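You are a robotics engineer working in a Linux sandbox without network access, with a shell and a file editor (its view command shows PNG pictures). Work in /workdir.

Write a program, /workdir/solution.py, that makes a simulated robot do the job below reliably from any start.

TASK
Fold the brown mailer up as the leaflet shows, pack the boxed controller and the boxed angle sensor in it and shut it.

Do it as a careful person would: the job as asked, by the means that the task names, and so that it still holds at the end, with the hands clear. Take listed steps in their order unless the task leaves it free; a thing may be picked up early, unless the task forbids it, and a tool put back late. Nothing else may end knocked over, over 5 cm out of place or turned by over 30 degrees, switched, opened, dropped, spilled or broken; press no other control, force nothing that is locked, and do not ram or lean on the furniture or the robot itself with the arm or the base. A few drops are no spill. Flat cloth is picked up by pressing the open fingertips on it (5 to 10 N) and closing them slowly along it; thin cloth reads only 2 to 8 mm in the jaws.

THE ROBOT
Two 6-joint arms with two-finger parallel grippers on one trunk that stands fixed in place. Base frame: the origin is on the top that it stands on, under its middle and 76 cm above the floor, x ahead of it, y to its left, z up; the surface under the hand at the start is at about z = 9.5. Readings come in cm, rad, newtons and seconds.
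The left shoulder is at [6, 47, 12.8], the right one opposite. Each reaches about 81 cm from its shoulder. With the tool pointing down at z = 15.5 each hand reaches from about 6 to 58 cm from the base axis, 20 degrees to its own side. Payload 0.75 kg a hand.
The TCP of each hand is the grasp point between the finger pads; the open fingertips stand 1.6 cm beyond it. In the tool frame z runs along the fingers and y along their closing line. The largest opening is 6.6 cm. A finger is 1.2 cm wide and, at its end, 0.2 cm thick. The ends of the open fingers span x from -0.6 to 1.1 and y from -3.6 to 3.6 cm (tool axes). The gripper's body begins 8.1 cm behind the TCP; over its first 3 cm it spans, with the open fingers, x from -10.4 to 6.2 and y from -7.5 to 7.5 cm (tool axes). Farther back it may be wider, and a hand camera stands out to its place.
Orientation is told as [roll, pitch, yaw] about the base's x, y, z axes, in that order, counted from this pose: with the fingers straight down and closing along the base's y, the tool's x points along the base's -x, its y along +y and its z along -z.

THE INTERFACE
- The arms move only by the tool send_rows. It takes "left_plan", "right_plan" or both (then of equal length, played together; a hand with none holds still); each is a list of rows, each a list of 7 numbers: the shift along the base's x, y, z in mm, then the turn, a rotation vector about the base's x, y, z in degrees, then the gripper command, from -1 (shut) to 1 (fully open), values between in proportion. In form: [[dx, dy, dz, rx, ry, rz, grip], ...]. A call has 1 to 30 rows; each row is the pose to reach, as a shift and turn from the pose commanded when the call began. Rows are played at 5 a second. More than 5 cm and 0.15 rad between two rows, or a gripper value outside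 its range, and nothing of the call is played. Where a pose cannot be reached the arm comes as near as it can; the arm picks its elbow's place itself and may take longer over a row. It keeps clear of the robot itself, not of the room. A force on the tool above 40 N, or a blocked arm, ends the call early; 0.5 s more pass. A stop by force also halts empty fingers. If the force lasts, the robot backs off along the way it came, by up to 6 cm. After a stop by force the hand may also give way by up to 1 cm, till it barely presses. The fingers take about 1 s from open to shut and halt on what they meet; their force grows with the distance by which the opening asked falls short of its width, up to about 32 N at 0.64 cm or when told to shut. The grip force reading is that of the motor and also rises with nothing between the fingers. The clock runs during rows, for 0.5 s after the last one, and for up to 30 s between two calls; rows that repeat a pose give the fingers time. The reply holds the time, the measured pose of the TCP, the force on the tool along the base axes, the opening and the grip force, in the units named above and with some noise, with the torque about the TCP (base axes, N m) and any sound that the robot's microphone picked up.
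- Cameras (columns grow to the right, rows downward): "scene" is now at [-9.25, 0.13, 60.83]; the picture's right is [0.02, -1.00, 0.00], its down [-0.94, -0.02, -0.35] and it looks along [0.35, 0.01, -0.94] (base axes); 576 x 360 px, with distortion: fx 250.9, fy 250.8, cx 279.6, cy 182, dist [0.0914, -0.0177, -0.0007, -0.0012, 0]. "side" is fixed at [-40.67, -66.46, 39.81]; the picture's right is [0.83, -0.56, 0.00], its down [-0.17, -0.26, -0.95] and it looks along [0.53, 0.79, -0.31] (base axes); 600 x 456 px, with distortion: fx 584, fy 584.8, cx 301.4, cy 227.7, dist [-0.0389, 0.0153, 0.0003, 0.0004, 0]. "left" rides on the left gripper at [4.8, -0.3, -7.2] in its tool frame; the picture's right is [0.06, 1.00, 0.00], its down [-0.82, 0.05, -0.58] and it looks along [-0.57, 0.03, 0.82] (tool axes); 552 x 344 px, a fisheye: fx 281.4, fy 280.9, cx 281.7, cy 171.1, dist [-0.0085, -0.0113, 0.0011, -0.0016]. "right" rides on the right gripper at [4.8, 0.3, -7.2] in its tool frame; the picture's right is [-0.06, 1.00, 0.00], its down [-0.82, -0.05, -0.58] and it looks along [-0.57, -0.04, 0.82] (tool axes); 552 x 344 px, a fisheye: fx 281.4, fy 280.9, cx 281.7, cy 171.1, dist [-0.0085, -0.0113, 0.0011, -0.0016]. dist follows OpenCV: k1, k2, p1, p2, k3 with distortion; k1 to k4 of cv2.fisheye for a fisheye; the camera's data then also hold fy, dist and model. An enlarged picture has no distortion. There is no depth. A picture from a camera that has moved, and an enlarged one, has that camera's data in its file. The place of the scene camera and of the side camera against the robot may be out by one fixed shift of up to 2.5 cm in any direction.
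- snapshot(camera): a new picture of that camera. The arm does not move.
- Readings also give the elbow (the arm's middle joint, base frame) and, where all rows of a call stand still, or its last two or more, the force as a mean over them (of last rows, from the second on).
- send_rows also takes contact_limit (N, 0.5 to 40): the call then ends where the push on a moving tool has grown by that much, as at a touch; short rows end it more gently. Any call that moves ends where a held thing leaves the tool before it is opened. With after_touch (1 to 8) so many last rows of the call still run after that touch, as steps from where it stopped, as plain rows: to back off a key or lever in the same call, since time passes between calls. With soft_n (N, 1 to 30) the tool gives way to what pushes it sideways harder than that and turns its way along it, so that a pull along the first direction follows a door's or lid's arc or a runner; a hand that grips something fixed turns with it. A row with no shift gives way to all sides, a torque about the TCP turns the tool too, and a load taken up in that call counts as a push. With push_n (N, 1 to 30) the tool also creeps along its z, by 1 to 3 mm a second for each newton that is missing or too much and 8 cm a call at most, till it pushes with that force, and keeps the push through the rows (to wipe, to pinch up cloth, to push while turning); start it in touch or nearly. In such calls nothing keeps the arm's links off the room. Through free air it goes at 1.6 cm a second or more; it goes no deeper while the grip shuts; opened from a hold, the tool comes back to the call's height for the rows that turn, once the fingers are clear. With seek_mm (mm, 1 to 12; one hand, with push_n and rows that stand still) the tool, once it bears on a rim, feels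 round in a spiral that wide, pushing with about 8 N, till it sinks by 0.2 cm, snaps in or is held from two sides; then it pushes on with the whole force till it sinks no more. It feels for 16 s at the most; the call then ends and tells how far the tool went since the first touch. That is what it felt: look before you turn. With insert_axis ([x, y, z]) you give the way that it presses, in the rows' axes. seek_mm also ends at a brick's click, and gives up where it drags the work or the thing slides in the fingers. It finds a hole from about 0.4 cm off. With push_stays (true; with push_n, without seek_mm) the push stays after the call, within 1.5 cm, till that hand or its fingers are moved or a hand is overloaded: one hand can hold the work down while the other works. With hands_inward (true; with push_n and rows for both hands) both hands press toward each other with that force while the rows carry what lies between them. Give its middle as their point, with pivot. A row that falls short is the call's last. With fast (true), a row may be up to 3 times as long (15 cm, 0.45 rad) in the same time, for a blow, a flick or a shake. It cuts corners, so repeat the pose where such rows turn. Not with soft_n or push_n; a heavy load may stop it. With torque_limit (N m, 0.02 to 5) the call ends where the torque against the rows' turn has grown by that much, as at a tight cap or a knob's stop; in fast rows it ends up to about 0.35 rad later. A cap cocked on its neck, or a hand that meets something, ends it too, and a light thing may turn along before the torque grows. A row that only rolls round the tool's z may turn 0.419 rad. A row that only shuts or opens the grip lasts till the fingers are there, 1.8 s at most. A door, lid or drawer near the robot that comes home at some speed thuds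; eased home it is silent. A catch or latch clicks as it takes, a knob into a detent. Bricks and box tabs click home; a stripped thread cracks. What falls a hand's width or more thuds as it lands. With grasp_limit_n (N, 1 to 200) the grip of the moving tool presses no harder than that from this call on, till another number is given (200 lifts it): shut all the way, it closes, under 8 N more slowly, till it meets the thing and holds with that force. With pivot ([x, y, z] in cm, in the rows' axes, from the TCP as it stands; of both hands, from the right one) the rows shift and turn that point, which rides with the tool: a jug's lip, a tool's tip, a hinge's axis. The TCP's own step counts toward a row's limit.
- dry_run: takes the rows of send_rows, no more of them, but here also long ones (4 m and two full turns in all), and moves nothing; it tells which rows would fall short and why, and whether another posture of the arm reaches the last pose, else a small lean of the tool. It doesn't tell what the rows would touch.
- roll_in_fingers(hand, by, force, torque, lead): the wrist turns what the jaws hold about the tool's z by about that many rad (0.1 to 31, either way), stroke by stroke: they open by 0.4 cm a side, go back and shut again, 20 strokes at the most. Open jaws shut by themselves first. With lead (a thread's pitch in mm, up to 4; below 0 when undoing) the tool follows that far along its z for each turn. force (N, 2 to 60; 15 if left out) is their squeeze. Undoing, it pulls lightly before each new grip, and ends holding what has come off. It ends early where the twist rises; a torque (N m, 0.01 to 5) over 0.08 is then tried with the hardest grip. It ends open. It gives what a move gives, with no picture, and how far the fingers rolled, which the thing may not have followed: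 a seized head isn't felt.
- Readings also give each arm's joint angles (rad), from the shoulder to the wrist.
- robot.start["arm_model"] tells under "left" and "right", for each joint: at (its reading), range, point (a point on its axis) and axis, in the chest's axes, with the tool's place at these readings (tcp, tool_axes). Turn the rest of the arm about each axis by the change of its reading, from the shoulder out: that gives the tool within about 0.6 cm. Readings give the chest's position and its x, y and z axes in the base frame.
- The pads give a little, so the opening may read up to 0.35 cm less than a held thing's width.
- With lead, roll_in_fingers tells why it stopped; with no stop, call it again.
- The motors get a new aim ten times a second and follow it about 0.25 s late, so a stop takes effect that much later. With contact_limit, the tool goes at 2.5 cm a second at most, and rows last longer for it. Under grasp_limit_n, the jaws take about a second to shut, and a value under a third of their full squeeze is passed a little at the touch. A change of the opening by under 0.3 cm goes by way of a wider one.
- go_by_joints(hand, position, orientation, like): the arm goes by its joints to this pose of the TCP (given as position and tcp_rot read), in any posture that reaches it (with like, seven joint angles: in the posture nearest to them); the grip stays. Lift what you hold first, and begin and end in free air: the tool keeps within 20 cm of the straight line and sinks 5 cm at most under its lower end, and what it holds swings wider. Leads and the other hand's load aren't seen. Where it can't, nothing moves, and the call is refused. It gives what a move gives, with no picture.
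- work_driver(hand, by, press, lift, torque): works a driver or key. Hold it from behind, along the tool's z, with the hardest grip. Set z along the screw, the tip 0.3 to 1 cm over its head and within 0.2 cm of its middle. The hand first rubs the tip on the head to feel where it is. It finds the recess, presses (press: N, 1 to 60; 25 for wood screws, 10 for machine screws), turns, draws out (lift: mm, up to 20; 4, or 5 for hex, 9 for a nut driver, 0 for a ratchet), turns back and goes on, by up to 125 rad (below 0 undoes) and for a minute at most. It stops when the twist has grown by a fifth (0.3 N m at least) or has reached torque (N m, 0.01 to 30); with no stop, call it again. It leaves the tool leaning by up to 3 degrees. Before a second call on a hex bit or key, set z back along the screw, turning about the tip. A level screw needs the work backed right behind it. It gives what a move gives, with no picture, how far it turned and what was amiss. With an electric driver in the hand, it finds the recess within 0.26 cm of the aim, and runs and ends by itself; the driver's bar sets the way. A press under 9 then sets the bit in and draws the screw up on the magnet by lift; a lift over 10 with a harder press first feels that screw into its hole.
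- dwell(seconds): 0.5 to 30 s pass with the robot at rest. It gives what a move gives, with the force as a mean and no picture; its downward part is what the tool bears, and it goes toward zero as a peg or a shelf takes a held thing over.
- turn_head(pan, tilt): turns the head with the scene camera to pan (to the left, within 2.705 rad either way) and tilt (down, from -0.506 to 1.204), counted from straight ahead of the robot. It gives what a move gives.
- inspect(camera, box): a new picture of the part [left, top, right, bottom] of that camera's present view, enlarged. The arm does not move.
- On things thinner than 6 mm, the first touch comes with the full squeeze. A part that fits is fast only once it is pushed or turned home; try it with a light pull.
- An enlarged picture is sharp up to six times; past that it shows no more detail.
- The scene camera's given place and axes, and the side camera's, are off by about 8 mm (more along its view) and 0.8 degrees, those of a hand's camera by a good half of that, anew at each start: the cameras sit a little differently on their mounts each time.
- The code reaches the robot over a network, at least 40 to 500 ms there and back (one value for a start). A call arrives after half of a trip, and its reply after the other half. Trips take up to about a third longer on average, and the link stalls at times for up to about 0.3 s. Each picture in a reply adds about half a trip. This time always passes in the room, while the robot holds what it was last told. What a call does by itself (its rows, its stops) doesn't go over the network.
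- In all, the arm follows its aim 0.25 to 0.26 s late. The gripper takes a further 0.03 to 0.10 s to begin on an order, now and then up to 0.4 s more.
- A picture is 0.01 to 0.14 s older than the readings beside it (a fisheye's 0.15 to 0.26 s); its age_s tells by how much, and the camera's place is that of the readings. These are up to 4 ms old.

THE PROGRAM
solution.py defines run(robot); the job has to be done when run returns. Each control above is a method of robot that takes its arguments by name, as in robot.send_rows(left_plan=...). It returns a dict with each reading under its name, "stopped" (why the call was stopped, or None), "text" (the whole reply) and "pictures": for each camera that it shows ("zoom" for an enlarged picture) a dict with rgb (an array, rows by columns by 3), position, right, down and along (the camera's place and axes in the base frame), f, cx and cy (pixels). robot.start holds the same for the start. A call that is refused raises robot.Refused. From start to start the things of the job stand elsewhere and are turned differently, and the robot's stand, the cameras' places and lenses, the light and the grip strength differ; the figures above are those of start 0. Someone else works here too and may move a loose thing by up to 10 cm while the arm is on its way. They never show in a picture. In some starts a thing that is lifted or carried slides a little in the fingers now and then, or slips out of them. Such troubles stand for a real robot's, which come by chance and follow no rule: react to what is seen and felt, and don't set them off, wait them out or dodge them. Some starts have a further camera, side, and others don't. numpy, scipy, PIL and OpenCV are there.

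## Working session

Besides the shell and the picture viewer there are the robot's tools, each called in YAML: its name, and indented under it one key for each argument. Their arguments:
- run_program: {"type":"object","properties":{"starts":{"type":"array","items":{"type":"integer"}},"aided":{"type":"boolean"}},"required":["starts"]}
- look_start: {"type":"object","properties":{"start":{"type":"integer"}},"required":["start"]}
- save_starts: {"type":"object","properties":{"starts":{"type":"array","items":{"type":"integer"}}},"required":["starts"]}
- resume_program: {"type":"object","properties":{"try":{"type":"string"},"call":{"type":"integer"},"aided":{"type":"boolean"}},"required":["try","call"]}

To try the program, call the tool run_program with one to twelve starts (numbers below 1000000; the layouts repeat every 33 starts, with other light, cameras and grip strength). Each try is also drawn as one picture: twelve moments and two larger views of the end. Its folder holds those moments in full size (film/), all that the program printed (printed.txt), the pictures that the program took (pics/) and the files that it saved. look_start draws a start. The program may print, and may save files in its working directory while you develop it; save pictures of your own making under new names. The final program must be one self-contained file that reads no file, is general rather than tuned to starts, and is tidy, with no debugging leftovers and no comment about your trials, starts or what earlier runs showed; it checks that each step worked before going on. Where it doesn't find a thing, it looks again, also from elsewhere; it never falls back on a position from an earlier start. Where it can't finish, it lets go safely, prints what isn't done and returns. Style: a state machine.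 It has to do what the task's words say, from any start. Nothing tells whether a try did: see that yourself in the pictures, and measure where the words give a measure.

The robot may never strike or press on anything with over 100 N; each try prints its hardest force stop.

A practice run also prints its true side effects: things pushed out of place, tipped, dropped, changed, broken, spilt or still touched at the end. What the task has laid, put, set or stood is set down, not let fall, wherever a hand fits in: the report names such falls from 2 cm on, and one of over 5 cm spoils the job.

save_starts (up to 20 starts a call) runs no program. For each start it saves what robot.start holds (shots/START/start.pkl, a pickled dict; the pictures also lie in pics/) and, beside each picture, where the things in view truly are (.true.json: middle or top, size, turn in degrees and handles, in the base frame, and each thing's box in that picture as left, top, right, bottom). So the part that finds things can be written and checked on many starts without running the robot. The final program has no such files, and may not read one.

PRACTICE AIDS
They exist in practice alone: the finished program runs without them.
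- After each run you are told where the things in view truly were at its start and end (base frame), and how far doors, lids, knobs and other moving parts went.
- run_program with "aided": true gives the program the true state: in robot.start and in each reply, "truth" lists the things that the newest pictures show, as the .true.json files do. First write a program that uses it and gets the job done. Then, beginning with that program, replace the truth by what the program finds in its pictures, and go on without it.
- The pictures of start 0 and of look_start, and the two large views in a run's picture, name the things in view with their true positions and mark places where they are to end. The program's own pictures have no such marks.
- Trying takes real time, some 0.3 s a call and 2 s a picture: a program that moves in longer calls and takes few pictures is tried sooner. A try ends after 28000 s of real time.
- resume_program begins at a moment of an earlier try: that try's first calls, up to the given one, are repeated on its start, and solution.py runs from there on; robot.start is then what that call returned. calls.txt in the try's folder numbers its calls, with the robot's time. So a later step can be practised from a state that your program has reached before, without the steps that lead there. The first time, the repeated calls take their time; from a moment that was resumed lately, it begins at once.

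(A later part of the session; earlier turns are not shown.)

run_program:
  starts: [223,224,225,226,227,228,229,230,231,232,233,234]

```text
start 223: the program ran to its end; ended at 765 s after 421 calls; force stops 0; side effects: none; picture: runs/104_start223/film.png
truly, at the start (base frame, cm): brown mailer middle [9.7, 19.6, 0.1], turned -77.0 degrees; boxed controller middle [13.7, -15.7, 1.4], turned -95.0 degrees; brown mailer inside top [10.1, 19.7, 0.3], turned -77.0 degrees; boxed angle sensor middle [5.0, -14.9, 1.4], turned -95.0 degrees; white motor wire middle [43.4, -46.7, 12.9]; yellow motor wire middle [43.8, -47.4, 12.4]; black sensor wire middle [46.6, -51.9, 15.7]; white sensor cable middle [36.1, -49.7, 11.2]; motor rig middle [45.3, -36.4, 20.3], turned -90.0 degrees; black crocodile clip middle [36.7, -39.5, 12.6], turned -90.0 degrees; wire-frame motor driver middle [42.6, -41.3, 11.4], turned -90.0 degrees; black crocodile clip middle [39.6, -37.1, 13.3], turned -90.0 degrees; black test lead middle [31.9, -44.3, 11.1]; yellow pointer middle [38.7, -34.0, 14.1], turned to 97.0 degrees (shut 0.0, open 140.0); long rod middle [46.8, -52.4, 32.3], turned to 97.0 degrees (shut 0.0, open 97.0); tyre dial middle [39.0, -33.7, 11.9], turned -90.0 degrees
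truly, at the end (base frame, cm): brown mailer middle [13.6, 15.7, 0.1], turned 168.0 degrees; boxed controller middle [9.8, 15.9, 1.3], turned -97.0 degrees; brown mailer inside top [13.6, 15.3, 0.3], turned 168.0 degrees; boxed angle sensor middle [16.1, 14.4, 1.2], turned 80.0 degrees; red motor switch middle [28.8, -21.0, 11.8], turned to 12.0 degrees (shut -12.0, open 12.0); black switch box middle [28.8, -21.0, 10.5], turned -90.0 degrees; grey spares tray middle [9.5, -15.4, 0.5], turned -95.0 degrees; brown mailer front wall middle [14.7, 20.8, 3.2], turned to 84.1 degrees (shut 90.0, open 0.0); brown mailer tuck flap middle [14.6, 20.3, 3.1], turned to 87.9 degrees (shut 90.0, open 0.0); brown mailer lid middle [13.6, 15.7, 6.2], turned to 91.6 degrees (shut 90.0, open 0.0); brown mailer left wall top middle [21.4, 14.1, 6.4], turned to 78.4 degrees (shut 90.0, open 0.0); brown mailer left front ear middle [22.0, 17.1, 3.3], turned to 89.4 degrees (shut 90.0, open 0.0); red battery lead middle [34.3, -5.0, 12.0]; brown mailer right wall top middle [5.9, 17.3, 6.4], turned to 89.1 degrees (shut 90.0, open 0.0); brown mailer left lid wing middle [20.6, 14.2, 3.9], turned to 93.5 degrees (shut 90.0, open 0.0); red supply lead middle [30.0, -35.0, 10.1]
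truly, parts that move: yellow pointer turns from 0 (shut) to 140 (open) degrees: 97 at the start, 97 to 97 on the way, 97 at the end; long rod turns from 0 (shut) to 97 (open) degrees: 97 at the start, 97 to 97 on the way, 97 at the end; red motor switch turns from -12 (shut) to 12 (open) degrees: 12 at the start, 12 to 12 on the way, 12 at the end; brown mailer left lid wing turns from 90 (shut) to 0 (open) degrees: 0 at the start, 0 to 172 on the way, 93.5 at the end; brown mailer left back ear turns from 90 (shut) to 0 (open) degrees: 0 at the start, -52.5 to 157 on the way, 89.4 at the end; brown mailer back wall turns from 90 (shut) to 0 (open) degrees: -0 at the start, -0 to 158.2 on the way, 91.1 at the end; brown mailer lid turns from 90 (shut) to 0 (open) degrees: -0 at the start, -1.6 to 91.6 on the way, 91.6 at the end; brown mailer left outer wall turns from 90 (shut) to 0 (open) degrees: -0 at the start, -0.3 to 91.2 on the way, 89.7 at the end
pick: the fingers came down on the boxed controller
place: the move was stopped: stopped in row 1 (right hand): the held thing left the tool; the commanded pose is now the measured one

start 224: the program ran to its end; ended at 694 s after 360 calls; force stops 0; side effects: none; picture: runs/104_start224/film.png
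truly, at the start (base frame, cm): brown mailer middle [11.0, 20.7, 0.1], turned -52.0 degrees; boxed controller middle [1.9, -17.8, 1.4], turned 102.0 degrees; brown mailer inside top [11.3, 21.0, 0.3], turned -52.0 degrees; boxed angle sensor middle [10.4, -15.9, 1.4], turned 102.0 degrees; white motor wire middle [43.4, -46.7, 12.9]; yellow motor wire middle [43.8, -47.4, 12.4]; black sensor wire middle [46.6, -51.9, 15.7]; white sensor cable middle [36.1, -49.7, 11.2]; motor rig middle [45.3, -36.4, 20.3], turned -90.0 degrees; black crocodile clip middle [36.7, -39.5, 12.6], turned -90.0 degrees; wire-frame motor driver middle [42.6, -41.3, 11.4], turned -90.0 degrees; black crocodile clip middle [39.6, -37.1, 13.3], turned -90.0 degrees; black test lead middle [31.9, -44.3, 11.1]; yellow pointer middle [38.7, -34.0, 14.1], turned to 97.0 degrees (shut 0.0, open 140.0); long rod middle [46.8, -52.4, 32.3], turned to 97.0 degrees (shut 0.0, open 97.0); tyre dial middle [39.0, -33.7, 11.9], turned -90.0 degrees
truly, at the end (base frame, cm): brown mailer middle [13.6, 15.3, 0.1], turned 167.0 degrees; boxed controller middle [9.8, 15.4, 1.3], turned 78.0 degrees; brown mailer inside top [13.5, 14.9, 0.3], turned 167.0 degrees; boxed angle sensor middle [16.2, 13.8, 1.2], turned 78.0 degrees; red motor switch middle [28.8, -21.0, 11.8], turned to 12.0 degrees (shut -12.0, open 12.0); black switch box middle [28.8, -21.0, 10.5], turned -90.0 degrees; grey spares tray middle [6.0, -16.9, 0.5], turned 102.0 degrees; brown mailer front wall middle [14.8, 20.3, 3.2], turned to 84.2 degrees (shut 90.0, open 0.0); brown mailer tuck flap middle [14.7, 19.8, 3.1], turned to 88.1 degrees (shut 90.0, open 0.0); brown mailer lid middle [13.6, 15.3, 6.2], turned to 91.4 degrees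 (shut 90.0, open 0.0); brown mailer left wall top middle [21.3, 13.4, 6.4], turned to 83.6 degrees (shut 90.0, open 0.0); red battery lead middle [34.3, -5.0, 12.0]; brown mailer left front ear middle [22.0, 16.4, 3.3], turned to 89.4 degrees (shut 90.0, open 0.0); brown mailer right wall top middle [5.8, 17.1, 6.4], turned to 93.4 degrees (shut 90.0, open 0.0); brown mailer right front ear middle [6.6, 20.1, 3.3], turned to 89.4 degrees (shut 90.0, open 0.0); brown mailer left lid wing middle [20.5, 13.5, 3.9], turned to 93.1 degrees (shut 90.0, open 0.0)
truly, parts that move: yellow pointer turns from 0 (shut) to 140 (open) degrees: 97 at the start, 97 to 97 on the way, 97 at the end; long rod turns from 0 (shut) to 97 (open) degrees: 97 at the start, 97 to 97 on the way, 97 at the end; red motor switch turns from -12 (shut) to 12 (open) degrees: 12 at the start, 12 to 12 on the way, 12 at the end; brown mailer lid turns from 90 (shut) to 0 (open) degrees: -0 at the start, -1.9 to 91.5 on the way, 91.4 at the end; brown mailer back wall turns from 90 (shut) to 0 (open) degrees: -0 at the start, -0 to 158.7 on the way, 91.2 at the end; brown mailer left lid wing turns from 90 (shut) to 0 (open) degrees: 0 at the start, 0 to 172 on the way, 93.1 at the end; brown mailer left back ear turns from 90 (shut) to 0 (open) degrees: 0 at the start, -53.9 to 162.5 on the way, 89.4 at the end; brown mailer tuck flap turns from 90 (shut) to 0 (open) degrees: -0 at the start, -2.9 to 107.9 on the way, 88.1 at the end

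start 225: the program ran to its end; ended at 708 s after 365 calls; force stops 0; side effects: none; picture: runs/104_start225/film.png
truly, at the start (base frame, cm): brown mailer middle [1.9, 20.2, 0.1], turned -61.0 degrees; boxed controller middle [5.5, -17.4, 1.4], turned -10.0 degrees; brown mailer inside top [2.2, 20.3, 0.3], turned -61.0 degrees; boxed angle sensor middle [3.9, -25.9, 1.4], turned -10.0 degrees; white sensor cable middle [31.1, -49.7, 11.2]; black test lead middle [26.9, -44.3, 11.1]; black crocodile clip middle [31.7, -39.5, 12.6], turned -90.0 degrees; white motor wire middle [38.4, -46.7, 12.9]; yellow motor wire middle [38.8, -47.4, 12.4]; black crocodile clip middle [34.6, -37.1, 13.3], turned -90.0 degrees; wire-frame motor driver middle [37.6, -41.3, 11.4], turned -90.0 degrees; black sensor wire middle [41.6, -51.9, 15.7]; yellow pointer middle [33.7, -34.0, 14.1], turned to 97.0 degrees (shut 0.0, open 140.0); motor rig middle [40.3, -36.4, 20.3], turned -90.0 degrees; tyre dial middle [34.0, -33.7, 11.9], turned -90.0 degrees; red supply lead middle [25.0, -35.0, 10.1]
truly, at the end (base frame, cm): brown mailer middle [14.0, 15.1, 0.1], turned 167.0 degrees; boxed controller middle [11.0, 15.0, 1.3], turned -102.0 degrees; brown mailer inside top [13.9, 14.7, 0.3], turned 167.0 degrees; boxed angle sensor middle [16.8, 13.8, 1.2], turned -104.0 degrees; red motor switch middle [23.8, -21.0, 11.8], turned to 12.0 degrees (shut -12.0, open 12.0); black switch box middle [23.8, -21.0, 10.5], turned -90.0 degrees; red battery lead middle [29.3, -5.0, 12.0]; black battery lead middle [35.1, -22.7, 13.5]; red crocodile clip middle [35.9, -7.8, 20.3], turned -85.0 degrees; red supply lead middle [25.0, -35.0, 10.1]; brown mailer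 front wall middle [15.1, 20.1, 3.2], turned to 84.4 degrees (shut 90.0, open 0.0); brown mailer tuck flap middle [15.0, 19.7, 3.1], turned to 88.1 degrees (shut 90.0, open 0.0); brown mailer lid middle [14.0, 15.1, 6.2], turned to 91.4 degrees (shut 90.0, open 0.0); brown mailer left wall top middle [21.7, 13.3, 6.4], turned to 79.4 degrees (shut 90.0, open 0.0); loose-ended white wire middle [35.4, -27.4, 12.0]; grey spares tray middle [4.7, -21.5, 0.5], turned -10.0 degrees
truly, parts that move: yellow pointer turns from 0 (shut) to 140 (open) degrees: 97 at the start, 97 to 97 on the way, 97 at the end; red motor switch turns from -12 (shut) to 12 (open) degrees: 12 at the start, 12 to 12 on the way, 12 at the end; brown mailer tuck flap turns from 90 (shut) to 0 (open) degrees: -0 at the start, -3.5 to 102.9 on the way, 88.1 at the end; brown mailer lid turns from 90 (shut) to 0 (open) degrees: -0 at the start, -1.4 to 91.5 on the way, 91.4 at the end; brown mailer left lid wing turns from 90 (shut) to 0 (open) degrees: 0 at the start, 0 to 172 on the way, 91.8 at the end; brown mailer back wall turns from 90 (shut) to 0 (open) degrees: -0 at the start, -0 to 157.8 on the way, 91.2 at the end; brown mailer left back ear turns from 90 (shut) to 0 (open) degrees: 0 at the start, -50.9 to 157 on the way, 89.4 at the end; brown mailer left outer wall turns from 90 (shut) to 0 (open) degrees: -0 at the start, -0 to 91.3 on the way, 89.6 at the end

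start 226: the program ran to its end; ended at 696 s after 364 calls; force stops 0; side effects: none; picture: runs/104_start226/film.png
truly, at the start (base frame, cm): brown mailer middle [2.4, 16.2, 0.1], turned -97.0 degrees; boxed controller middle [14.8, -25.4, 1.4], turned -134.0 degrees; brown mailer inside top [2.8, 16.1, 0.3], turned -97.0 degrees; boxed angle sensor middle [8.5, -19.3, 1.4], turned -134.0 degrees; red crocodile clip middle [40.9, -7.8, 20.3], turned -85.0 degrees; red battery lead middle [34.3, -5.0, 12.0]; lead battery middle [44.3, -8.1, 14.9], turned -85.0 degrees; red motor switch middle [28.8, -21.0, 11.8], turned to 12.0 degrees (shut -12.0, open 12.0); black switch box middle [28.8, -21.0, 10.5], turned -90.0 degrees; black battery lead middle [40.1, -22.7, 13.5]; grey usb plug middle [47.6, -19.5, 11.7], turned 75.0 degrees; loose-ended white wire middle [40.4, -27.4, 12.0]; yellow lamp wire middle [49.4, -21.8, 13.5]; blue controller board middle [46.9, -24.5, 14.4], turned 57.0 degrees; thin red wire middle [42.2, -27.9, 11.8]; long blue wire middle [43.6, -30.7, 12.2]
truly, at the end (base frame, cm): brown mailer middle [13.6, 15.2, 0.1], turned 167.0 degrees; boxed controller middle [10.4, 15.5, 1.3], turned 79.0 degrees; brown mailer inside top [13.5, 14.8, 0.3], turned 167.0 degrees; boxed angle sensor middle [16.5, 14.2, 1.2], turned 76.0 degrees; red motor switch middle [28.8, -21.0, 11.8], turned to 12.0 degrees (shut -12.0, open 12.0); black switch box middle [28.8, -21.0, 10.5], turned -90.0 degrees; grey spares tray middle [11.8, -22.5, 0.5], turned -134.0 degrees; brown mailer front wall middle [14.8, 20.3, 3.2], turned to 83.1 degrees (shut 90.0, open 0.0); brown mailer lid middle [13.6, 15.2, 6.2], turned to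 91.4 degrees (shut 90.0, open 0.0); brown mailer tuck flap middle [14.7, 19.8, 3.1], turned to 88.0 degrees (shut 90.0, open 0.0); brown mailer left wall top middle [21.4, 13.4, 6.4], turned to 85.3 degrees (shut 90.0, open 0.0); red battery lead middle [34.3, -5.0, 12.0]; brown mailer right wall top middle [5.9, 17.1, 6.4], turned to 90.2 degrees (shut 90.0, open 0.0); brown mailer left front ear middle [22.1, 16.4, 3.3], turned to 89.4 degrees (shut 90.0, open 0.0); red supply lead middle [30.0, -35.0, 10.1]; brown mailer right front ear middle [6.6, 20.1, 3.3], turned to 89.4 degrees (shut 90.0, open 0.0)
truly, parts that move: red motor switch turns from -12 (shut) to 12 (open) degrees: 12 at the start, 12 to 12 on the way, 12 at the end; brown mailer left lid wing turns from 90 (shut) to 0 (open) degrees: 0 at the start, 0 to 172 on the way, 91.9 at the end; brown mailer left back ear turns from 90 (shut) to 0 (open) degrees: 0 at the start, -50.6 to 156.6 on the way, 89.4 at the end; brown mailer left wall top turns from 90 (shut) to 0 (open) degrees: -0 at the start, -0.5 to 94.3 on the way, 85.3 at the end; brown mailer left inner wall turns from 90 (shut) to 0 (open) degrees: -0 at the start, -0 to 103.3 on the way, 94 at the end; brown mailer left outer wall turns from 90 (shut) to 0 (open) degrees: -0 at the start, -0.3 to 90.8 on the way, 89.6 at the end; brown mailer back wall turns from 90 (shut) to 0 (open) degrees: -0 at the start, -0.1 to 157.8 on the way, 91.2 at the end; brown mailer left front ear turns from 90 (shut) to 0 (open) degrees: -0 at the start, -0 to 154.7 on the way, 89.4 at the end

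start 227: the program ran to its end; ended at 725 s after 385 calls; force stops 0; side effects: none; picture: runs/104_start227/film.png
truly, at the start (base frame, cm): brown mailer middle [4.8, 17.3, 0.1], turned -109.0 degrees; boxed controller middle [6.4, -22.6, 1.4], turned 100.0 degrees; brown mailer inside top [5.2, 17.2, 0.3], turned -109.0 degrees; boxed angle sensor middle [14.9, -21.1, 1.4], turned 100.0 degrees; red battery lead middle [34.3, -5.0, 12.0]; red crocodile clip middle [40.9, -7.8, 20.3], turned -85.0 degrees; lead battery middle [44.3, -8.1, 14.9], turned -85.0 degrees; red motor switch middle [28.8, -21.0, 11.8], turned to 12.0 degrees (shut -12.0, open 12.0); black switch box middle [28.8, -21.0, 10.5], turned -90.0 degrees; black battery lead middle [40.1, -22.7, 13.5]; grey usb plug middle [47.6, -19.5, 11.7], turned 75.0 degrees; brown mailer right lid wing middle [16.6, 3.1, 0.1], turned to 0.0 degrees (shut 90.0, open 0.0); brown mailer tuck flap middle [26.9, 9.6, 0.1], turned to -0.0 degrees (shut 90.0, open 0.0); loose-ended white wire middle [40.4, -27.4, 12.0]; grey usb cable middle [49.0, -1.1, 4.1]; thin red wire middle [42.2, -27.9, 11.8]
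truly, at the end (base frame, cm): brown mailer middle [13.4, 15.7, 0.1], turned 168.0 degrees; boxed controller middle [9.7, 15.8, 1.3], turned 82.0 degrees; brown mailer inside top [13.3, 15.3, 0.3], turned 168.0 degrees; boxed angle sensor middle [16.1, 14.7, 1.2], turned 81.0 degrees; red motor switch middle [28.8, -21.0, 11.8], turned to 12.0 degrees (shut -12.0, open 12.0); black switch box middle [28.8, -21.0, 10.5], turned -90.0 degrees; grey spares tray middle [10.5, -21.8, 0.5], turned 100.0 degrees; brown mailer front wall middle [14.4, 20.8, 3.2], turned to 84.0 degrees (shut 90.0, open 0.0); brown mailer tuck flap middle [14.3, 20.3, 3.1], turned to 87.7 degrees (shut 90.0, open 0.0); brown mailer lid middle [13.3, 15.7, 6.2], turned to 91.7 degrees (shut 90.0, open 0.0); brown mailer left wall top middle [21.1, 14.1, 6.4], turned to 86.2 degrees (shut 90.0, open 0.0); red battery lead middle [34.3, -5.0, 12.0]; brown mailer left front ear middle [21.8, 17.1, 3.3], turned to 89.4 degrees (shut 90.0, open 0.0); brown mailer right wall top middle [5.6, 17.3, 6.4], turned to 89.8 degrees (shut 90.0, open 0.0); brown mailer left lid wing middle [20.3, 14.1, 3.9], turned to 93.6 degrees (shut 90.0, open 0.0); brown mailer right front ear middle [6.2, 20.3, 3.3], turned to 89.4 degrees (shut 90.0, open 0.0)
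truly, parts that move: red motor switch turns from -12 (shut) to 12 (open) degrees: 12 at the start, 12 to 12 on the way, 12 at the end; brown mailer right lid wing turns from 90 (shut) to 0 (open) degrees: 0 at the start, 0 to 172 on the way, 93.5 at the end; brown mailer tuck flap turns from 90 (shut) to 0 (open) degrees: -0 at the start, -1.8 to 111 on the way, 87.7 at the end; brown mailer right back ear turns from 90 (shut) to 0 (open) degrees: 0 at the start, -50.9 to 165.6 on the way, 89.4 at the end; brown mailer lid turns from 90 (shut) to 0 (open) degrees: -0 at the start, -1.6 to 91.7 on the way, 91.7 at the end; brown mailer back wall turns from 90 (shut) to 0 (open) degrees: -0 at the start, -0.1 to 157.9 on the way, 90.9 at the end; brown mailer left back ear turns from 90 (shut) to 0 (open) degrees: 0 at the start, -50.9 to 158 on the way, 89.4 at the end; brown mailer left inner wall turns from 90 (shut) to 0 (open) degrees: -0 at the start, -0 to 102.9 on the way, 93.1 at the end
pick: the fingers came down on the boxed controller

start 228: the program ran to its end; ended at 776 s after 361 calls; force stops 0; side effects: none; picture: runs/104_start228/film.png
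truly, at the start (base frame, cm): brown mailer middle [6.6, 17.2, 0.1], turned -103.0 degrees; boxed controller middle [13.4, -19.7, 1.4], turned -93.0 degrees; brown mailer inside top [7.0, 17.1, 0.3], turned -103.0 degrees; boxed angle sensor middle [4.7, -19.3, 1.4], turned -93.0 degrees; red crocodile clip middle [40.9, -7.8, 20.3], turned -85.0 degrees; red battery lead middle [34.3, -5.0, 12.0]; lead battery middle [44.3, -8.1, 14.9], turned -85.0 degrees; red motor switch middle [28.8, -21.0, 11.8], turned to 12.0 degrees (shut -12.0, open 12.0); black battery lead middle [40.1, -22.7, 13.5]; black switch box middle [28.8, -21.0, 10.5], turned -90.0 degrees; grey usb plug middle [47.6, -19.4, 11.7], turned 75.0 degrees; grey usb cable middle [49.0, -1.1, 4.1]; blue controller board middle [46.9, -24.5, 14.4], turned 57.0 degrees; loose-ended white wire middle [40.4, -27.4, 12.0]; mailer leaflet middle [48.1, 31.4, 13.3], turned -96.0 degrees; thin red wire middle [42.2, -27.9, 11.8]
truly, at the end (base frame, cm): brown mailer middle [13.8, 15.7, 0.1], turned 169.0 degrees; boxed controller middle [10.3, 15.8, 1.3], turned 82.0 degrees; brown mailer inside top [13.7, 15.3, 0.3], turned 169.0 degrees; boxed angle sensor middle [16.7, 14.5, 1.2], turned -100.0 degrees; red motor switch middle [28.8, -21.0, 11.8], turned to 12.0 degrees (shut -12.0, open 12.0); black switch box middle [28.8, -21.0, 10.5], turned -90.0 degrees; grey spares tray middle [9.2, -19.6, 0.5], turned -93.0 degrees; brown mailer front wall middle [14.8, 20.8, 3.2], turned to 84.2 degrees (shut 90.0, open 0.0); brown mailer lid middle [13.8, 15.7, 6.2], turned to 91.5 degrees (shut 90.0, open 0.0); brown mailer tuck flap middle [14.7, 20.3, 3.1], turned to 87.9 degrees (shut 90.0, open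 0.0); brown mailer left wall top middle [21.6, 14.2, 6.4], turned to 85.5 degrees (shut 90.0, open 0.0); brown mailer left front ear middle [22.2, 17.2, 3.3], turned to 89.4 degrees (shut 90.0, open 0.0); red battery lead middle [34.3, -5.0, 12.0]; brown mailer right wall top middle [6.0, 17.3, 6.4], turned to 93.2 degrees (shut 90.0, open 0.0); brown mailer left lid wing middle [20.7, 14.3, 3.9], turned to 94.0 degrees (shut 90.0, open 0.0); brown mailer right front ear middle [6.6, 20.3, 3.3], turned to 89.4 degrees (shut 90.0, open 0.0)
truly, parts that move: red motor switch turns from -12 (shut) to 12 (open) degrees: 12 at the start, 12 to 12 on the way, 12 at the end; brown mailer right lid wing turns from 90 (shut) to 0 (open) degrees: 0 at the start, 0 to 172 on the way, 92.3 at the end; brown mailer tuck flap turns from 90 (shut) to 0 (open) degrees: -0 at the start, -2.9 to 106.1 on the way, 87.9 at the end; brown mailer right back ear turns from 90 (shut) to 0 (open) degrees: 0 at the start, -57.7 to 157.9 on the way, 89.4 at the end; brown mailer left back ear turns from 90 (shut) to 0 (open) degrees: 0 at the start, -57.7 to 160.8 on the way, 89.4 at the end; brown mailer left wall top turns from 90 (shut) to 0 (open) degrees: -0 at the start, -0.5 to 100.4 on the way, 85.5 at the end; brown mailer left inner wall turns from 90 (shut) to 0 (open) degrees: -0 at the start, -0 to 109.8 on the way, 93.8 at the end; brown mailer left lid wing turns from 90 (shut) to 0 (open) degrees: 0 at the start, 0 to 172 on the way, 94 at the end

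start 229: the program ran to its end; ended at 681 s after 375 calls; force stops 0; side effects: none; picture: runs/104_start229/film.png
truly, at the start (base frame, cm): brown mailer middle [4.6, 21.8, 0.1], turned -79.0 degrees; boxed controller middle [10.6, -26.7, 1.4], turned 134.0 degrees; brown mailer inside top [4.9, 21.9, 0.3], turned -79.0 degrees; boxed angle sensor middle [16.8, -20.6, 1.4], turned 134.0 degrees; red battery lead middle [34.3, -5.0, 12.0]; red crocodile clip middle [40.9, -7.8, 20.3], turned -85.0 degrees; lead battery middle [44.3, -8.1, 14.9], turned -85.0 degrees; red motor switch middle [28.8, -21.0, 11.8], turned to 12.0 degrees (shut -12.0, open 12.0); black switch box middle [28.8, -21.0, 10.5], turned -90.0 degrees; black battery lead middle [40.1, -22.7, 13.5]; mailer leaflet middle [49.6, 30.9, 13.3], turned -86.0 degrees; grey usb cable middle [49.0, -1.1, 4.1]; grey usb plug middle [47.6, -19.5, 11.7], turned 75.0 degrees; brown mailer right lid wing middle [21.9, 15.4, 0.1], turned to 0.0 degrees (shut 90.0, open 0.0); brown mailer right back ear middle [14.1, 13.4, 0.1], turned to 0.0 degrees (shut 90.0, open 0.0); loose-ended white wire middle [40.4, -27.4, 12.0]
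truly, at the end (base frame, cm): brown mailer middle [13.0, 15.5, 0.1], turned 168.0 degrees; boxed controller middle [10.0, 15.4, 1.3], turned 79.0 degrees; brown mailer inside top [13.0, 15.1, 0.3], turned 168.0 degrees; boxed angle sensor middle [16.0, 14.2, 1.2], turned 77.0 degrees; red motor switch middle [28.8, -21.0, 11.8], turned to 12.0 degrees (shut -12.0, open 12.0); black switch box middle [28.8, -21.0, 10.5], turned -90.0 degrees; grey spares tray middle [13.7, -23.4, 0.5], turned 134.0 degrees; brown mailer front wall middle [14.1, 20.6, 3.2], turned to 83.7 degrees (shut 90.0, open 0.0); brown mailer tuck flap middle [14.0, 20.1, 3.1], turned to 88.0 degrees (shut 90.0, open 0.0); brown mailer lid middle [13.0, 15.5, 6.2], turned to 91.4 degrees (shut 90.0, open 0.0); brown mailer left wall top middle [20.8, 13.9, 6.4], turned to 80.9 degrees (shut 90.0, open 0.0); red battery lead middle [34.3, -5.0, 12.0]; brown mailer left front ear middle [21.5, 16.9, 3.3], turned to 89.4 degrees (shut 90.0, open 0.0); brown mailer right wall top middle [5.3, 17.2, 6.4], turned to 91.9 degrees (shut 90.0, open 0.0); brown mailer left lid wing middle [20.0, 13.9, 3.9], turned to 92.7 degrees (shut 90.0, open 0.0); red supply lead middle [30.0, -35.0, 10.1]
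truly, parts that move: red motor switch turns from -12 (shut) to 12 (open) degrees: 12 at the start, 12 to 12 on the way, 12 at the end; brown mailer right lid wing turns from 90 (shut) to 0 (open) degrees: 0 at the start, 0 to 172 on the way, 93.2 at the end; brown mailer right back ear turns from 90 (shut) to 0 (open) degrees: 0 at the start, -44.9 to 164.8 on the way, 89.4 at the end; brown mailer right inner wall turns from 90 (shut) to 0 (open) degrees: -0 at the start, -0.9 to 109.6 on the way, 87.4 at the end; brown mailer right wall top turns from 90 (shut) to 0 (open) degrees: -0 at the start, -1.2 to 93.5 on the way, 91.9 at the end; brown mailer right outer wall turns from 90 (shut) to 0 (open) degrees: -0 at the start, -5.1 to 90.4 on the way, 89.6 at the end; brown mailer left lid wing turns from 90 (shut) to 0 (open) degrees: 0 at the start, 0 to 172 on the way, 92.7 at the end; brown mailer lid turns from 90 (shut) to 0 (open) degrees: -0 at the start, -2 to 91.5 on the way, 91.4 at the end
pick: the fingers came down on the boxed controller

start 230: the program ran to its end; ended at 705 s after 358 calls; force stops 0; side effects: none; picture: runs/104_start230/film.png
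truly, at the start (base frame, cm): brown mailer middle [6.8, 23.8, 0.1], turned -120.0 degrees; boxed controller middle [3.8, -26.1, 1.4], turned -178.0 degrees; brown mailer inside top [7.1, 23.6, 0.3], turned -120.0 degrees; boxed angle sensor middle [3.5, -17.4, 1.4], turned -178.0 degrees; white motor wire middle [43.4, -46.7, 12.9]; yellow motor wire middle [43.8, -47.4, 12.4]; black sensor wire middle [46.6, -51.9, 15.7]; white sensor cable middle [36.1, -49.7, 11.2]; motor rig middle [45.3, -36.4, 20.3], turned -90.0 degrees; black crocodile clip middle [36.7, -39.5, 12.6], turned -90.0 degrees; wire-frame motor driver middle [42.6, -41.3, 11.4], turned -90.0 degrees; black crocodile clip middle [39.6, -37.1, 13.3], turned -90.0 degrees; black test lead middle [31.9, -44.3, 11.1]; yellow pointer middle [38.7, -34.0, 14.1], turned to 97.0 degrees (shut 0.0, open 140.0); long rod middle [46.8, -52.4, 32.3], turned to 97.0 degrees (shut 0.0, open 97.0); tyre dial middle [39.0, -33.7, 11.9], turned -90.0 degrees
truly, at the end (base frame, cm): brown mailer middle [13.9, 14.8, 0.1], turned 167.0 degrees; boxed controller middle [11.4, 15.9, 1.3], turned 74.0 degrees; brown mailer inside top [13.8, 14.4, 0.3], turned 167.0 degrees; boxed angle sensor middle [16.8, 13.6, 1.2], turned -105.0 degrees; red motor switch middle [28.8, -21.0, 11.8], turned to 12.0 degrees (shut -12.0, open 12.0); black switch box middle [28.8, -21.0, 10.5], turned -90.0 degrees; brown mailer front wall middle [15.0, 19.8, 3.2], turned to 84.5 degrees (shut 90.0, open 0.0); brown mailer tuck flap middle [14.9, 19.4, 3.1], turned to 88.1 degrees (shut 90.0, open 0.0); brown mailer lid middle [13.9, 14.8, 6.2], turned to 91.4 degrees (shut 90.0, open 0.0); red battery lead middle [34.3, -5.0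, 12.0]; brown mailer left wall top middle [21.7, 13.1, 6.4], turned to 78.5 degrees (shut 90.0, open 0.0); grey spares tray middle [3.7, -21.9, 0.5], turned -178.0 degrees; brown mailer right wall top middle [6.2, 16.6, 6.4], turned to 94.5 degrees (shut 90.0, open 0.0); brown mailer left front ear middle [22.3, 16.0, 3.3], turned to 89.4 degrees (shut 90.0, open 0.0); red supply lead middle [30.0, -35.0, 10.1]; brown mailer right front ear middle [6.8, 19.5, 3.3], turned to 89.4 degrees (shut 90.0, open 0.0)
truly, parts that move: yellow pointer turns from 0 (shut) to 140 (open) degrees: 97 at the start, 97 to 97 on the way, 97 at the end; long rod turns from 0 (shut) to 97 (open) degrees: 97 at the start, 97 to 97 on the way, 97 at the end; red motor switch turns from -12 (shut) to 12 (open) degrees: 12 at the start, 12 to 12 on the way, 12 at the end; brown mailer left back ear turns from 90 (shut) to 0 (open) degrees: 0 at the start, -49.4 to 157.5 on the way, 89.4 at the end; brown mailer left outer wall turns from 90 (shut) to 0 (open) degrees: -0 at the start, -0 to 91.4 on the way, 89.7 at the end; brown mailer left wall top turns from 90 (shut) to 0 (open) degrees: -0 at the start, -0.5 to 97.1 on the way, 78.5 at the end; brown mailer left lid wing turns from 90 (shut) to 0 (open) degrees: 0 at the start, 0 to 172 on the way, 93.5 at the end; brown mailer left inner wall turns from 90 (shut) to 0 (open) degrees: -0 at the start, -0 to 110.1 on the way, 100.7 at the end

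start 231: the program ran to its end; ended at 725 s after 398 calls; force stops 0; side effects: none; picture: runs/104_start231/film.png
truly, at the start (base frame, cm): brown mailer middle [3.8, 15.0, 0.1], turned -104.0 degrees; boxed controller middle [14.7, -19.6, 1.4], turned -27.0 degrees; brown mailer inside top [4.2, 14.9, 0.3], turned -104.0 degrees; boxed angle sensor middle [10.7, -27.3, 1.4], turned -27.0 degrees; black battery lead middle [40.1, -22.7, 13.5]; red crocodile clip middle [40.9, -7.8, 20.3], turned -85.0 degrees; loose-ended white wire middle [40.4, -27.4, 12.0]; grey usb plug middle [47.6, -19.5, 11.7], turned 75.0 degrees; lead battery middle [44.3, -8.1, 14.9], turned -85.0 degrees; red motor switch middle [28.8, -21.0, 11.8], turned to 12.0 degrees (shut -12.0, open 12.0); blue controller board middle [46.9, -24.5, 14.4], turned 57.0 degrees; yellow lamp wire middle [49.4, -21.8, 13.5]; thin red wire middle [42.2, -27.9, 11.8]; black switch box middle [28.8, -21.0, 10.5], turned -90.0 degrees; red battery lead middle [34.3, -5.0, 12.0]; long blue wire middle [43.6, -30.7, 12.2]
truly, at the end (base frame, cm): brown mailer middle [13.4, 15.8, 0.1], turned 167.0 degrees; boxed controller middle [10.0, 16.0, 1.3], turned -97.0 degrees; brown mailer inside top [13.3, 15.4, 0.3], turned 167.0 degrees; boxed angle sensor middle [16.2, 14.6, 1.2], turned -101.0 degrees; red motor switch middle [28.8, -21.0, 11.8], turned to 12.0 degrees (shut -12.0, open 12.0); black switch box middle [28.8, -21.0, 10.5], turned -90.0 degrees; grey spares tray middle [12.8, -23.3, 0.5], turned -27.0 degrees; brown mailer front wall middle [14.5, 20.9, 3.2], turned to 83.7 degrees (shut 90.0, open 0.0); brown mailer tuck flap middle [14.4, 20.3, 3.1],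 turned to 87.3 degrees (shut 90.0, open 0.0); brown mailer lid middle [13.4, 15.7, 6.2], turned to 92.1 degrees (shut 90.0, open 0.0); brown mailer left wall top middle [21.2, 14.1, 6.4], turned to 84.7 degrees (shut 90.0, open 0.0); red battery lead middle [34.3, -5.0, 12.0]; brown mailer left front ear middle [21.8, 17.1, 3.3], turned to 89.4 degrees (shut 90.0, open 0.0); brown mailer right wall top middle [5.6, 17.5, 6.4], turned to 92.0 degrees (shut 90.0, open 0.0); brown mailer left lid wing middle [20.3, 14.1, 3.9], turned to 93.1 degrees (shut 90.0, open 0.0); brown mailer right front ear middle [6.3, 20.5, 3.3], turned to 89.4 degrees (shut 90.0, open 0.0)
truly, parts that move: red motor switch turns from -12 (shut) to 12 (open) degrees: 12 at the start, 12 to 12 on the way, 12 at the end; yellow pointer turns from 0 (shut) to 140 (open) degrees: 97 at the start, 97 to 97 on the way, 97 at the end; brown mailer left back ear turns from 90 (shut) to 0 (open) degrees: 0 at the start, -45.2 to 158.2 on the way, 89.4 at the end; brown mailer left inner wall turns from 90 (shut) to 0 (open) degrees: -0 at the start, -0 to 101.9 on the way, 94.7 at the end; brown mailer left lid wing turns from 90 (shut) to 0 (open) degrees: 0 at the start, 0 to 172 on the way, 93.1 at the end; brown mailer left wall top turns from 90 (shut) to 0 (open) degrees: -0 at the start, -0.5 to 94.5 on the way, 84.7 at the end; brown mailer left outer wall turns from 90 (shut) to 0 (open) degrees: -0 at the start, -0 to 91.3 on the way, 89.6 at the end; brown mailer front wall turns from 90 (shut) to 0 (open) degrees: 0 at the start, 0 to 96.9 on the way, 83.7 at the end
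place: the move was stopped: stopped in row 1 (right hand): the held thing left the tool; the commanded pose is now the measured one

start 232: the program ran to its end; ended at 715 s after 374 calls; force stops 0; side effects: none; picture: runs/104_start232/film.png
truly, at the start (base frame, cm): brown mailer middle [8.9, 17.0, 0.1], turned -50.0 degrees; boxed controller middle [19.4, -23.3, 1.4], turned -79.0 degrees; brown mailer inside top [9.2, 17.2, 0.3], turned -50.0 degrees; boxed angle sensor middle [10.9, -24.9, 1.4], turned -79.0 degrees; red crocodile clip middle [40.9, -7.8, 20.3], turned -85.0 degrees; red battery lead middle [34.3, -5.0, 12.0]; lead battery middle [44.3, -8.1, 14.9], turned -85.0 degrees; red motor switch middle [28.8, -21.0, 11.8], turned to 12.0 degrees (shut -12.0, open 12.0); black battery lead middle [40.1, -22.7, 13.5]; black switch box middle [28.8, -21.0, 10.5], turned -90.0 degrees; mailer leaflet middle [48.9, 32.1, 13.3], turned -93.0 degrees; grey usb plug middle [47.6, -19.5, 11.7], turned 75.0 degrees; loose-ended white wire middle [40.4, -27.4, 12.0]; yellow lamp wire middle [49.4, -21.8, 13.5]; blue controller board middle [46.9, -24.5, 14.4], turned 57.0 degrees; thin red wire middle [42.2, -27.9, 11.8]
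truly, at the end (base frame, cm): brown mailer middle [13.9, 15.9, 0.1], turned 169.0 degrees; boxed controller middle [10.4, 15.8, 1.3], turned -100.0 degrees; brown mailer inside top [13.8, 15.5, 0.3], turned 169.0 degrees; boxed angle sensor middle [16.7, 14.7, 1.2], turned -102.0 degrees; red motor switch middle [28.8, -21.0, 11.8], turned to 12.0 degrees (shut -12.0, open 12.0); black switch box middle [28.8, -21.0, 10.5], turned -90.0 degrees; brown mailer front wall middle [14.9, 20.9, 3.2], turned to 84.0 degrees (shut 90.0, open 0.0); grey spares tray middle [15.3, -24.1, 0.5], turned -79.0 degrees; brown mailer lid middle [13.9, 15.9, 6.2], turned to 91.4 degrees (shut 90.0, open 0.0); brown mailer tuck flap middle [14.8, 20.4, 3.1], turned to 88.0 degrees (shut 90.0, open 0.0); brown mailer left wall top middle [21.7, 14.3, 6.4], turned to 81.6 degrees (shut 90.0, open 0.0); brown mailer left front ear middle [22.2, 17.3, 3.3], turned to 89.4 degrees (shut 90.0, open 0.0); red battery lead middle [34.3, -5.0, 12.0]; brown mailer right wall top middle [6.1, 17.4, 6.4], turned to 92.8 degrees (shut 90.0, open 0.0); brown mailer left lid wing middle [20.8, 14.4, 3.9], turned to 93.5 degrees (shut 90.0, open 0.0); brown mailer left inner wall middle [21.3, 14.4, 3.4], turned to 97.7 degrees (shut 90.0, open 0.0)
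truly, parts that move: red motor switch turns from -12 (shut) to 12 (open) degrees: 12 at the start, 12 to 12 on the way, 12 at the end; brown mailer right lid wing turns from 90 (shut) to 0 (open) degrees: 0 at the start, 0 to 172 on the way, 93.6 at the end; brown mailer lid turns from 90 (shut) to 0 (open) degrees: -0 at the start, -1.9 to 91.5 on the way, 91.4 at the end; brown mailer tuck flap turns from 90 (shut) to 0 (open) degrees: -0 at the start, -3.1 to 104.9 on the way, 88 at the end; brown mailer right back ear turns from 90 (shut) to 0 (open) degrees: 0 at the start, -54 to 157.1 on the way, 89.4 at the end; brown mailer left lid wing turns from 90 (shut) to 0 (open) degrees: 0 at the start, 0 to 172 on the way, 93.5 at the end; brown mailer back wall turns from 90 (shut) to 0 (open) degrees: -0 at the start, -0 to 158.8 on the way, 91.2 at the end; brown mailer left back ear turns from 90 (shut) to 0 (open) degrees: 0 at the start, -54 to 158.8 on the way, 89.4 at the end

start 233: the program ran to its end; ended at 779 s after 368 calls; force stops 0; side effects: none; picture: runs/104_start233/film.png
truly, at the start (base frame, cm): brown mailer middle [6.2, 17.6, 0.1], turned -96.0 degrees; boxed controller middle [10.2, -19.0, 1.4], turned -100.0 degrees; brown mailer inside top [6.6, 17.6, 0.3], turned -96.0 degrees; boxed angle sensor middle [1.6, -17.6, 1.4], turned -100.0 degrees; white motor wire middle [43.4, -46.7, 12.9]; yellow motor wire middle [43.8, -47.4, 12.4]; black sensor wire middle [46.6, -51.9, 15.7]; white sensor cable middle [36.1, -49.7, 11.2]; motor rig middle [45.3, -36.4, 20.3], turned -90.0 degrees; black crocodile clip middle [36.7, -39.5, 12.6], turned -90.0 degrees; wire-frame motor driver middle [42.6, -41.3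, 11.4], turned -90.0 degrees; black crocodile clip middle [39.6, -37.1, 13.3], turned -90.0 degrees; black test lead middle [31.9, -44.3, 11.1]; yellow pointer middle [38.7, -34.0, 14.1], turned to 97.0 degrees (shut 0.0, open 140.0); long rod middle [46.8, -52.4, 32.3], turned to 97.0 degrees (shut 0.0, open 97.0); tyre dial middle [39.0, -33.7, 11.9], turned -90.0 degrees
truly, at the end (base frame, cm): brown mailer middle [13.8, 16.0, 0.1], turned 167.0 degrees; boxed controller middle [10.6, 15.9, 1.3], turned -101.0 degrees; brown mailer inside top [13.7, 15.6, 0.3], turned 167.0 degrees; boxed angle sensor middle [16.6, 14.7, 1.2], turned 78.0 degrees; red motor switch middle [28.8, -21.0, 11.8], turned to 12.0 degrees (shut -12.0, open 12.0); black switch box middle [28.8, -21.0, 10.5], turned -90.0 degrees; brown mailer front wall middle [14.9, 21.1, 3.2], turned to 83.7 degrees (shut 90.0, open 0.0); brown mailer tuck flap middle [14.8, 20.5, 3.1], turned to 88.0 degrees (shut 90.0, open 0.0); brown mailer lid middle [13.8, 16.0, 6.2], turned to 91.5 degrees (shut 90.0, open 0.0); grey spares tray middle [6.1, -18.3, 0.5], turned -100.0 degrees; brown mailer left wall top middle [21.6, 14.2, 6.4], turned to 81.0 degrees (shut 90.0, open 0.0); red battery lead middle [34.3, -5.0, 12.0]; brown mailer left front ear middle [22.2, 17.3, 3.3], turned to 89.4 degrees (shut 90.0, open 0.0); brown mailer right wall top middle [6.0, 17.7, 6.4], turned to 92.0 degrees (shut 90.0, open 0.0); brown mailer right front ear middle [6.7, 20.7, 3.3], turned to 89.4 degrees (shut 90.0, open 0.0); brown mailer left lid wing middle [20.7, 14.3, 3.9], turned to 92.3 degrees (shut 90.0, open 0.0)
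truly, parts that move: yellow pointer turns from 0 (shut) to 140 (open) degrees: 97 at the start, 97 to 97 on the way, 97 at the end; long rod turns from 0 (shut) to 97 (open) degrees: 97 at the start, 97 to 97 on the way, 97 at the end; red motor switch turns from -12 (shut) to 12 (open) degrees: 12 at the start, 12 to 12 on the way, 12 at the end; brown mailer left back ear turns from 90 (shut) to 0 (open) degrees: 0 at the start, -52.1 to 161.7 on the way, 89.4 at the end; brown mailer left lid wing turns from 90 (shut) to 0 (open) degrees: 0 at the start, 0 to 172 on the way, 92.3 at the end; brown mailer left wall top turns from 90 (shut) to 0 (open) degrees: -0 at the start, -0.5 to 99.4 on the way, 81 at the end; brown mailer left outer wall turns from 90 (shut) to 0 (open) degrees: -0 at the start, -0.1 to 90.9 on the way, 89.6 at the end; brown mailer left inner wall turns from 90 (shut) to 0 (open) degrees: -0 at the start, -0 to 108.9 on the way, 98.3 at the end

start 234: the program ran to its end; ended at 662 s after 358 calls; force stops 0; side effects: none; picture: runs/104_start234/film.png
truly, at the start (base frame, cm): brown mailer middle [2.7, 16.3, 0.1], turned -68.0 degrees; boxed controller middle [8.9, -21.3, 1.4], turned 60.0 degrees; brown mailer inside top [3.1, 16.5, 0.3], turned -68.0 degrees; boxed angle sensor middle [16.4, -25.6, 1.4], turned 60.0 degrees; red crocodile clip middle [40.9, -7.8, 20.3], turned -85.0 degrees; red battery lead middle [34.3, -5.0, 12.0]; red motor switch middle [28.8, -21.0, 11.8], turned to 12.0 degrees (shut -12.0, open 12.0); lead battery middle [44.3, -8.1, 14.9], turned -85.0 degrees; black battery lead middle [40.1, -22.7, 13.5]; black switch box middle [28.8, -21.0, 10.5], turned -90.0 degrees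; grey usb plug middle [47.6, -19.5, 11.7], turned 75.0 degrees; loose-ended white wire middle [40.4, -27.4, 12.0]; yellow lamp wire middle [49.4, -21.8, 13.5]; thin red wire middle [42.2, -27.9, 11.8]; mailer leaflet middle [48.2, 32.0, 13.3], turned -84.0 degrees; blue controller board middle [46.9, -24.5, 14.4], turned 57.0 degrees
truly, at the end (base frame, cm): brown mailer middle [12.9, 14.9, 0.1], turned 168.0 degrees; boxed controller middle [9.3, 15.2, 1.3], turned -95.0 degrees; brown mailer inside top [12.8, 14.5, 0.3], turned 168.0 degrees; boxed angle sensor middle [15.8, 14.0, 1.2], turned 78.0 degrees; red motor switch middle [28.8, -21.0, 11.8], turned to 12.0 degrees (shut -12.0, open 12.0); black switch box middle [28.8, -21.0, 10.5], turned -90.0 degrees; grey spares tray middle [12.5, -23.4, 0.5], turned 60.0 degrees; brown mailer front wall middle [13.9, 20.0, 3.2], turned to 84.1 degrees (shut 90.0, open 0.0); brown mailer tuck flap middle [13.8, 19.5, 3.1], turned to 88.0 degrees (shut 90.0, open 0.0); brown mailer lid middle [12.9, 14.9, 6.2], turned to 91.4 degrees (shut 90.0, open 0.0); red battery lead middle [34.3, -5.0, 12.0]; brown mailer left wall top middle [20.7, 13.3, 6.4], turned to 83.5 degrees (shut 90.0, open 0.0); brown mailer left front ear middle [21.3, 16.3, 3.3], turned to 89.4 degrees (shut 90.0, open 0.0); brown mailer right wall top middle [5.1, 16.5, 6.4], turned to 93.1 degrees (shut 90.0, open 0.0); red supply lead middle [30.0, -35.0, 10.1]; brown mailer left lid wing middle [19.9, 13.4, 3.9], turned to 91.1 degrees (shut 90.0, open 0.0)
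truly, parts that move: red motor switch turns from -12 (shut) to 12 (open) degrees: 12 at the start, 12 to 12 on the way, 12 at the end; brown mailer tuck flap turns from 90 (shut) to 0 (open) degrees: -0 at the start, -3.3 to 103.7 on the way, 88 at the end; brown mailer right lid wing turns from 90 (shut) to 0 (open) degrees: 0 at the start, 0 to 172 on the way, 91.2 at the end; brown mailer lid turns from 90 (shut) to 0 (open) degrees: -0 at the start, -1.9 to 91.4 on the way, 91.4 at the end; brown mailer left lid wing turns from 90 (shut) to 0 (open) degrees: 0 at the start, 0 to 172 on the way, 91.1 at the end; brown mailer left back ear turns from 90 (shut) to 0 (open) degrees: 0 at the start, -47.4 to 158.3 on the way, 89.4 at the end; brown mailer back wall turns from 90 (shut) to 0 (open) degrees: -0 at the start, -0 to 157.1 on the way, 91.2 at the end; brown mailer left outer wall turns from 90 (shut) to 0 (open) degrees: -0 at the start, -0.1 to 91.2 on the way, 89.6 at the end
```

```bash
cd /workdir && for s in $(seq 223 234); do echo "== $s: $(cat runs/104_start$s/printed.txt | tr '\n' '|')"; done; ls runs/104_start223 runs/104_start223/film; cat dev/mont.py
```

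```text
== 223: pick: the fingers came down on the boxed controller|place: the move was stopped: stopped in row 1 (right hand): the held thing left the tool; the commanded pose is now the measured one|
== 224: 
== 225: 
== 226: 
== 227: pick: the fingers came down on the boxed controller|
== 228: 
== 229: pick: the fingers came down on the boxed controller|
== 230: 
== 231: place: the move was stopped: stopped in row 1 (right hand): the held thing left the tool; the commanded pose is now the measured one|
== 232: 
== 233: 
== 234: 
runs/104_start223:
calls.txt
film
film.png
pics
printed.txt
solution.py

runs/104_start223/film:
00_0s.png
01_40s.png
02_58s.png
03_91s.png
04_133s.png
05_199s.png
06_253s.png
07_354s.png
08_476s.png
09_614s.png
10_681s.png
11_765s.png
import sys,glob
from PIL import Image, ImageDraw
def mont(files,cols,out,w=None):
    ims=[Image.open(f).convert('RGB') for f in files]
    if w: ims=[m.resize((w,int(m.size[1]*w/m.size[0])),Image.LANCZOS) for m in ims]
    W=max(m.size[0] for m in ims);H=max(m.size[1] for m in ims)
    M=Image.new('RGB',(W*cols,H*((len(ims)+cols-1)//cols)))
    for i,m in enumerate(ims):
        ImageDraw.Draw(m).text((3,3),files[i].split('/')[-1],fill=(255,0,0))
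        M.paste(m,((i%cols)*W,(i//cols)*H))
    M.save(out)
if __name__=='__main__':
    mont(sys.argv[3:],int(sys.argv[1]),'/tmp/m.png',int(sys.argv[2]) or None)
```

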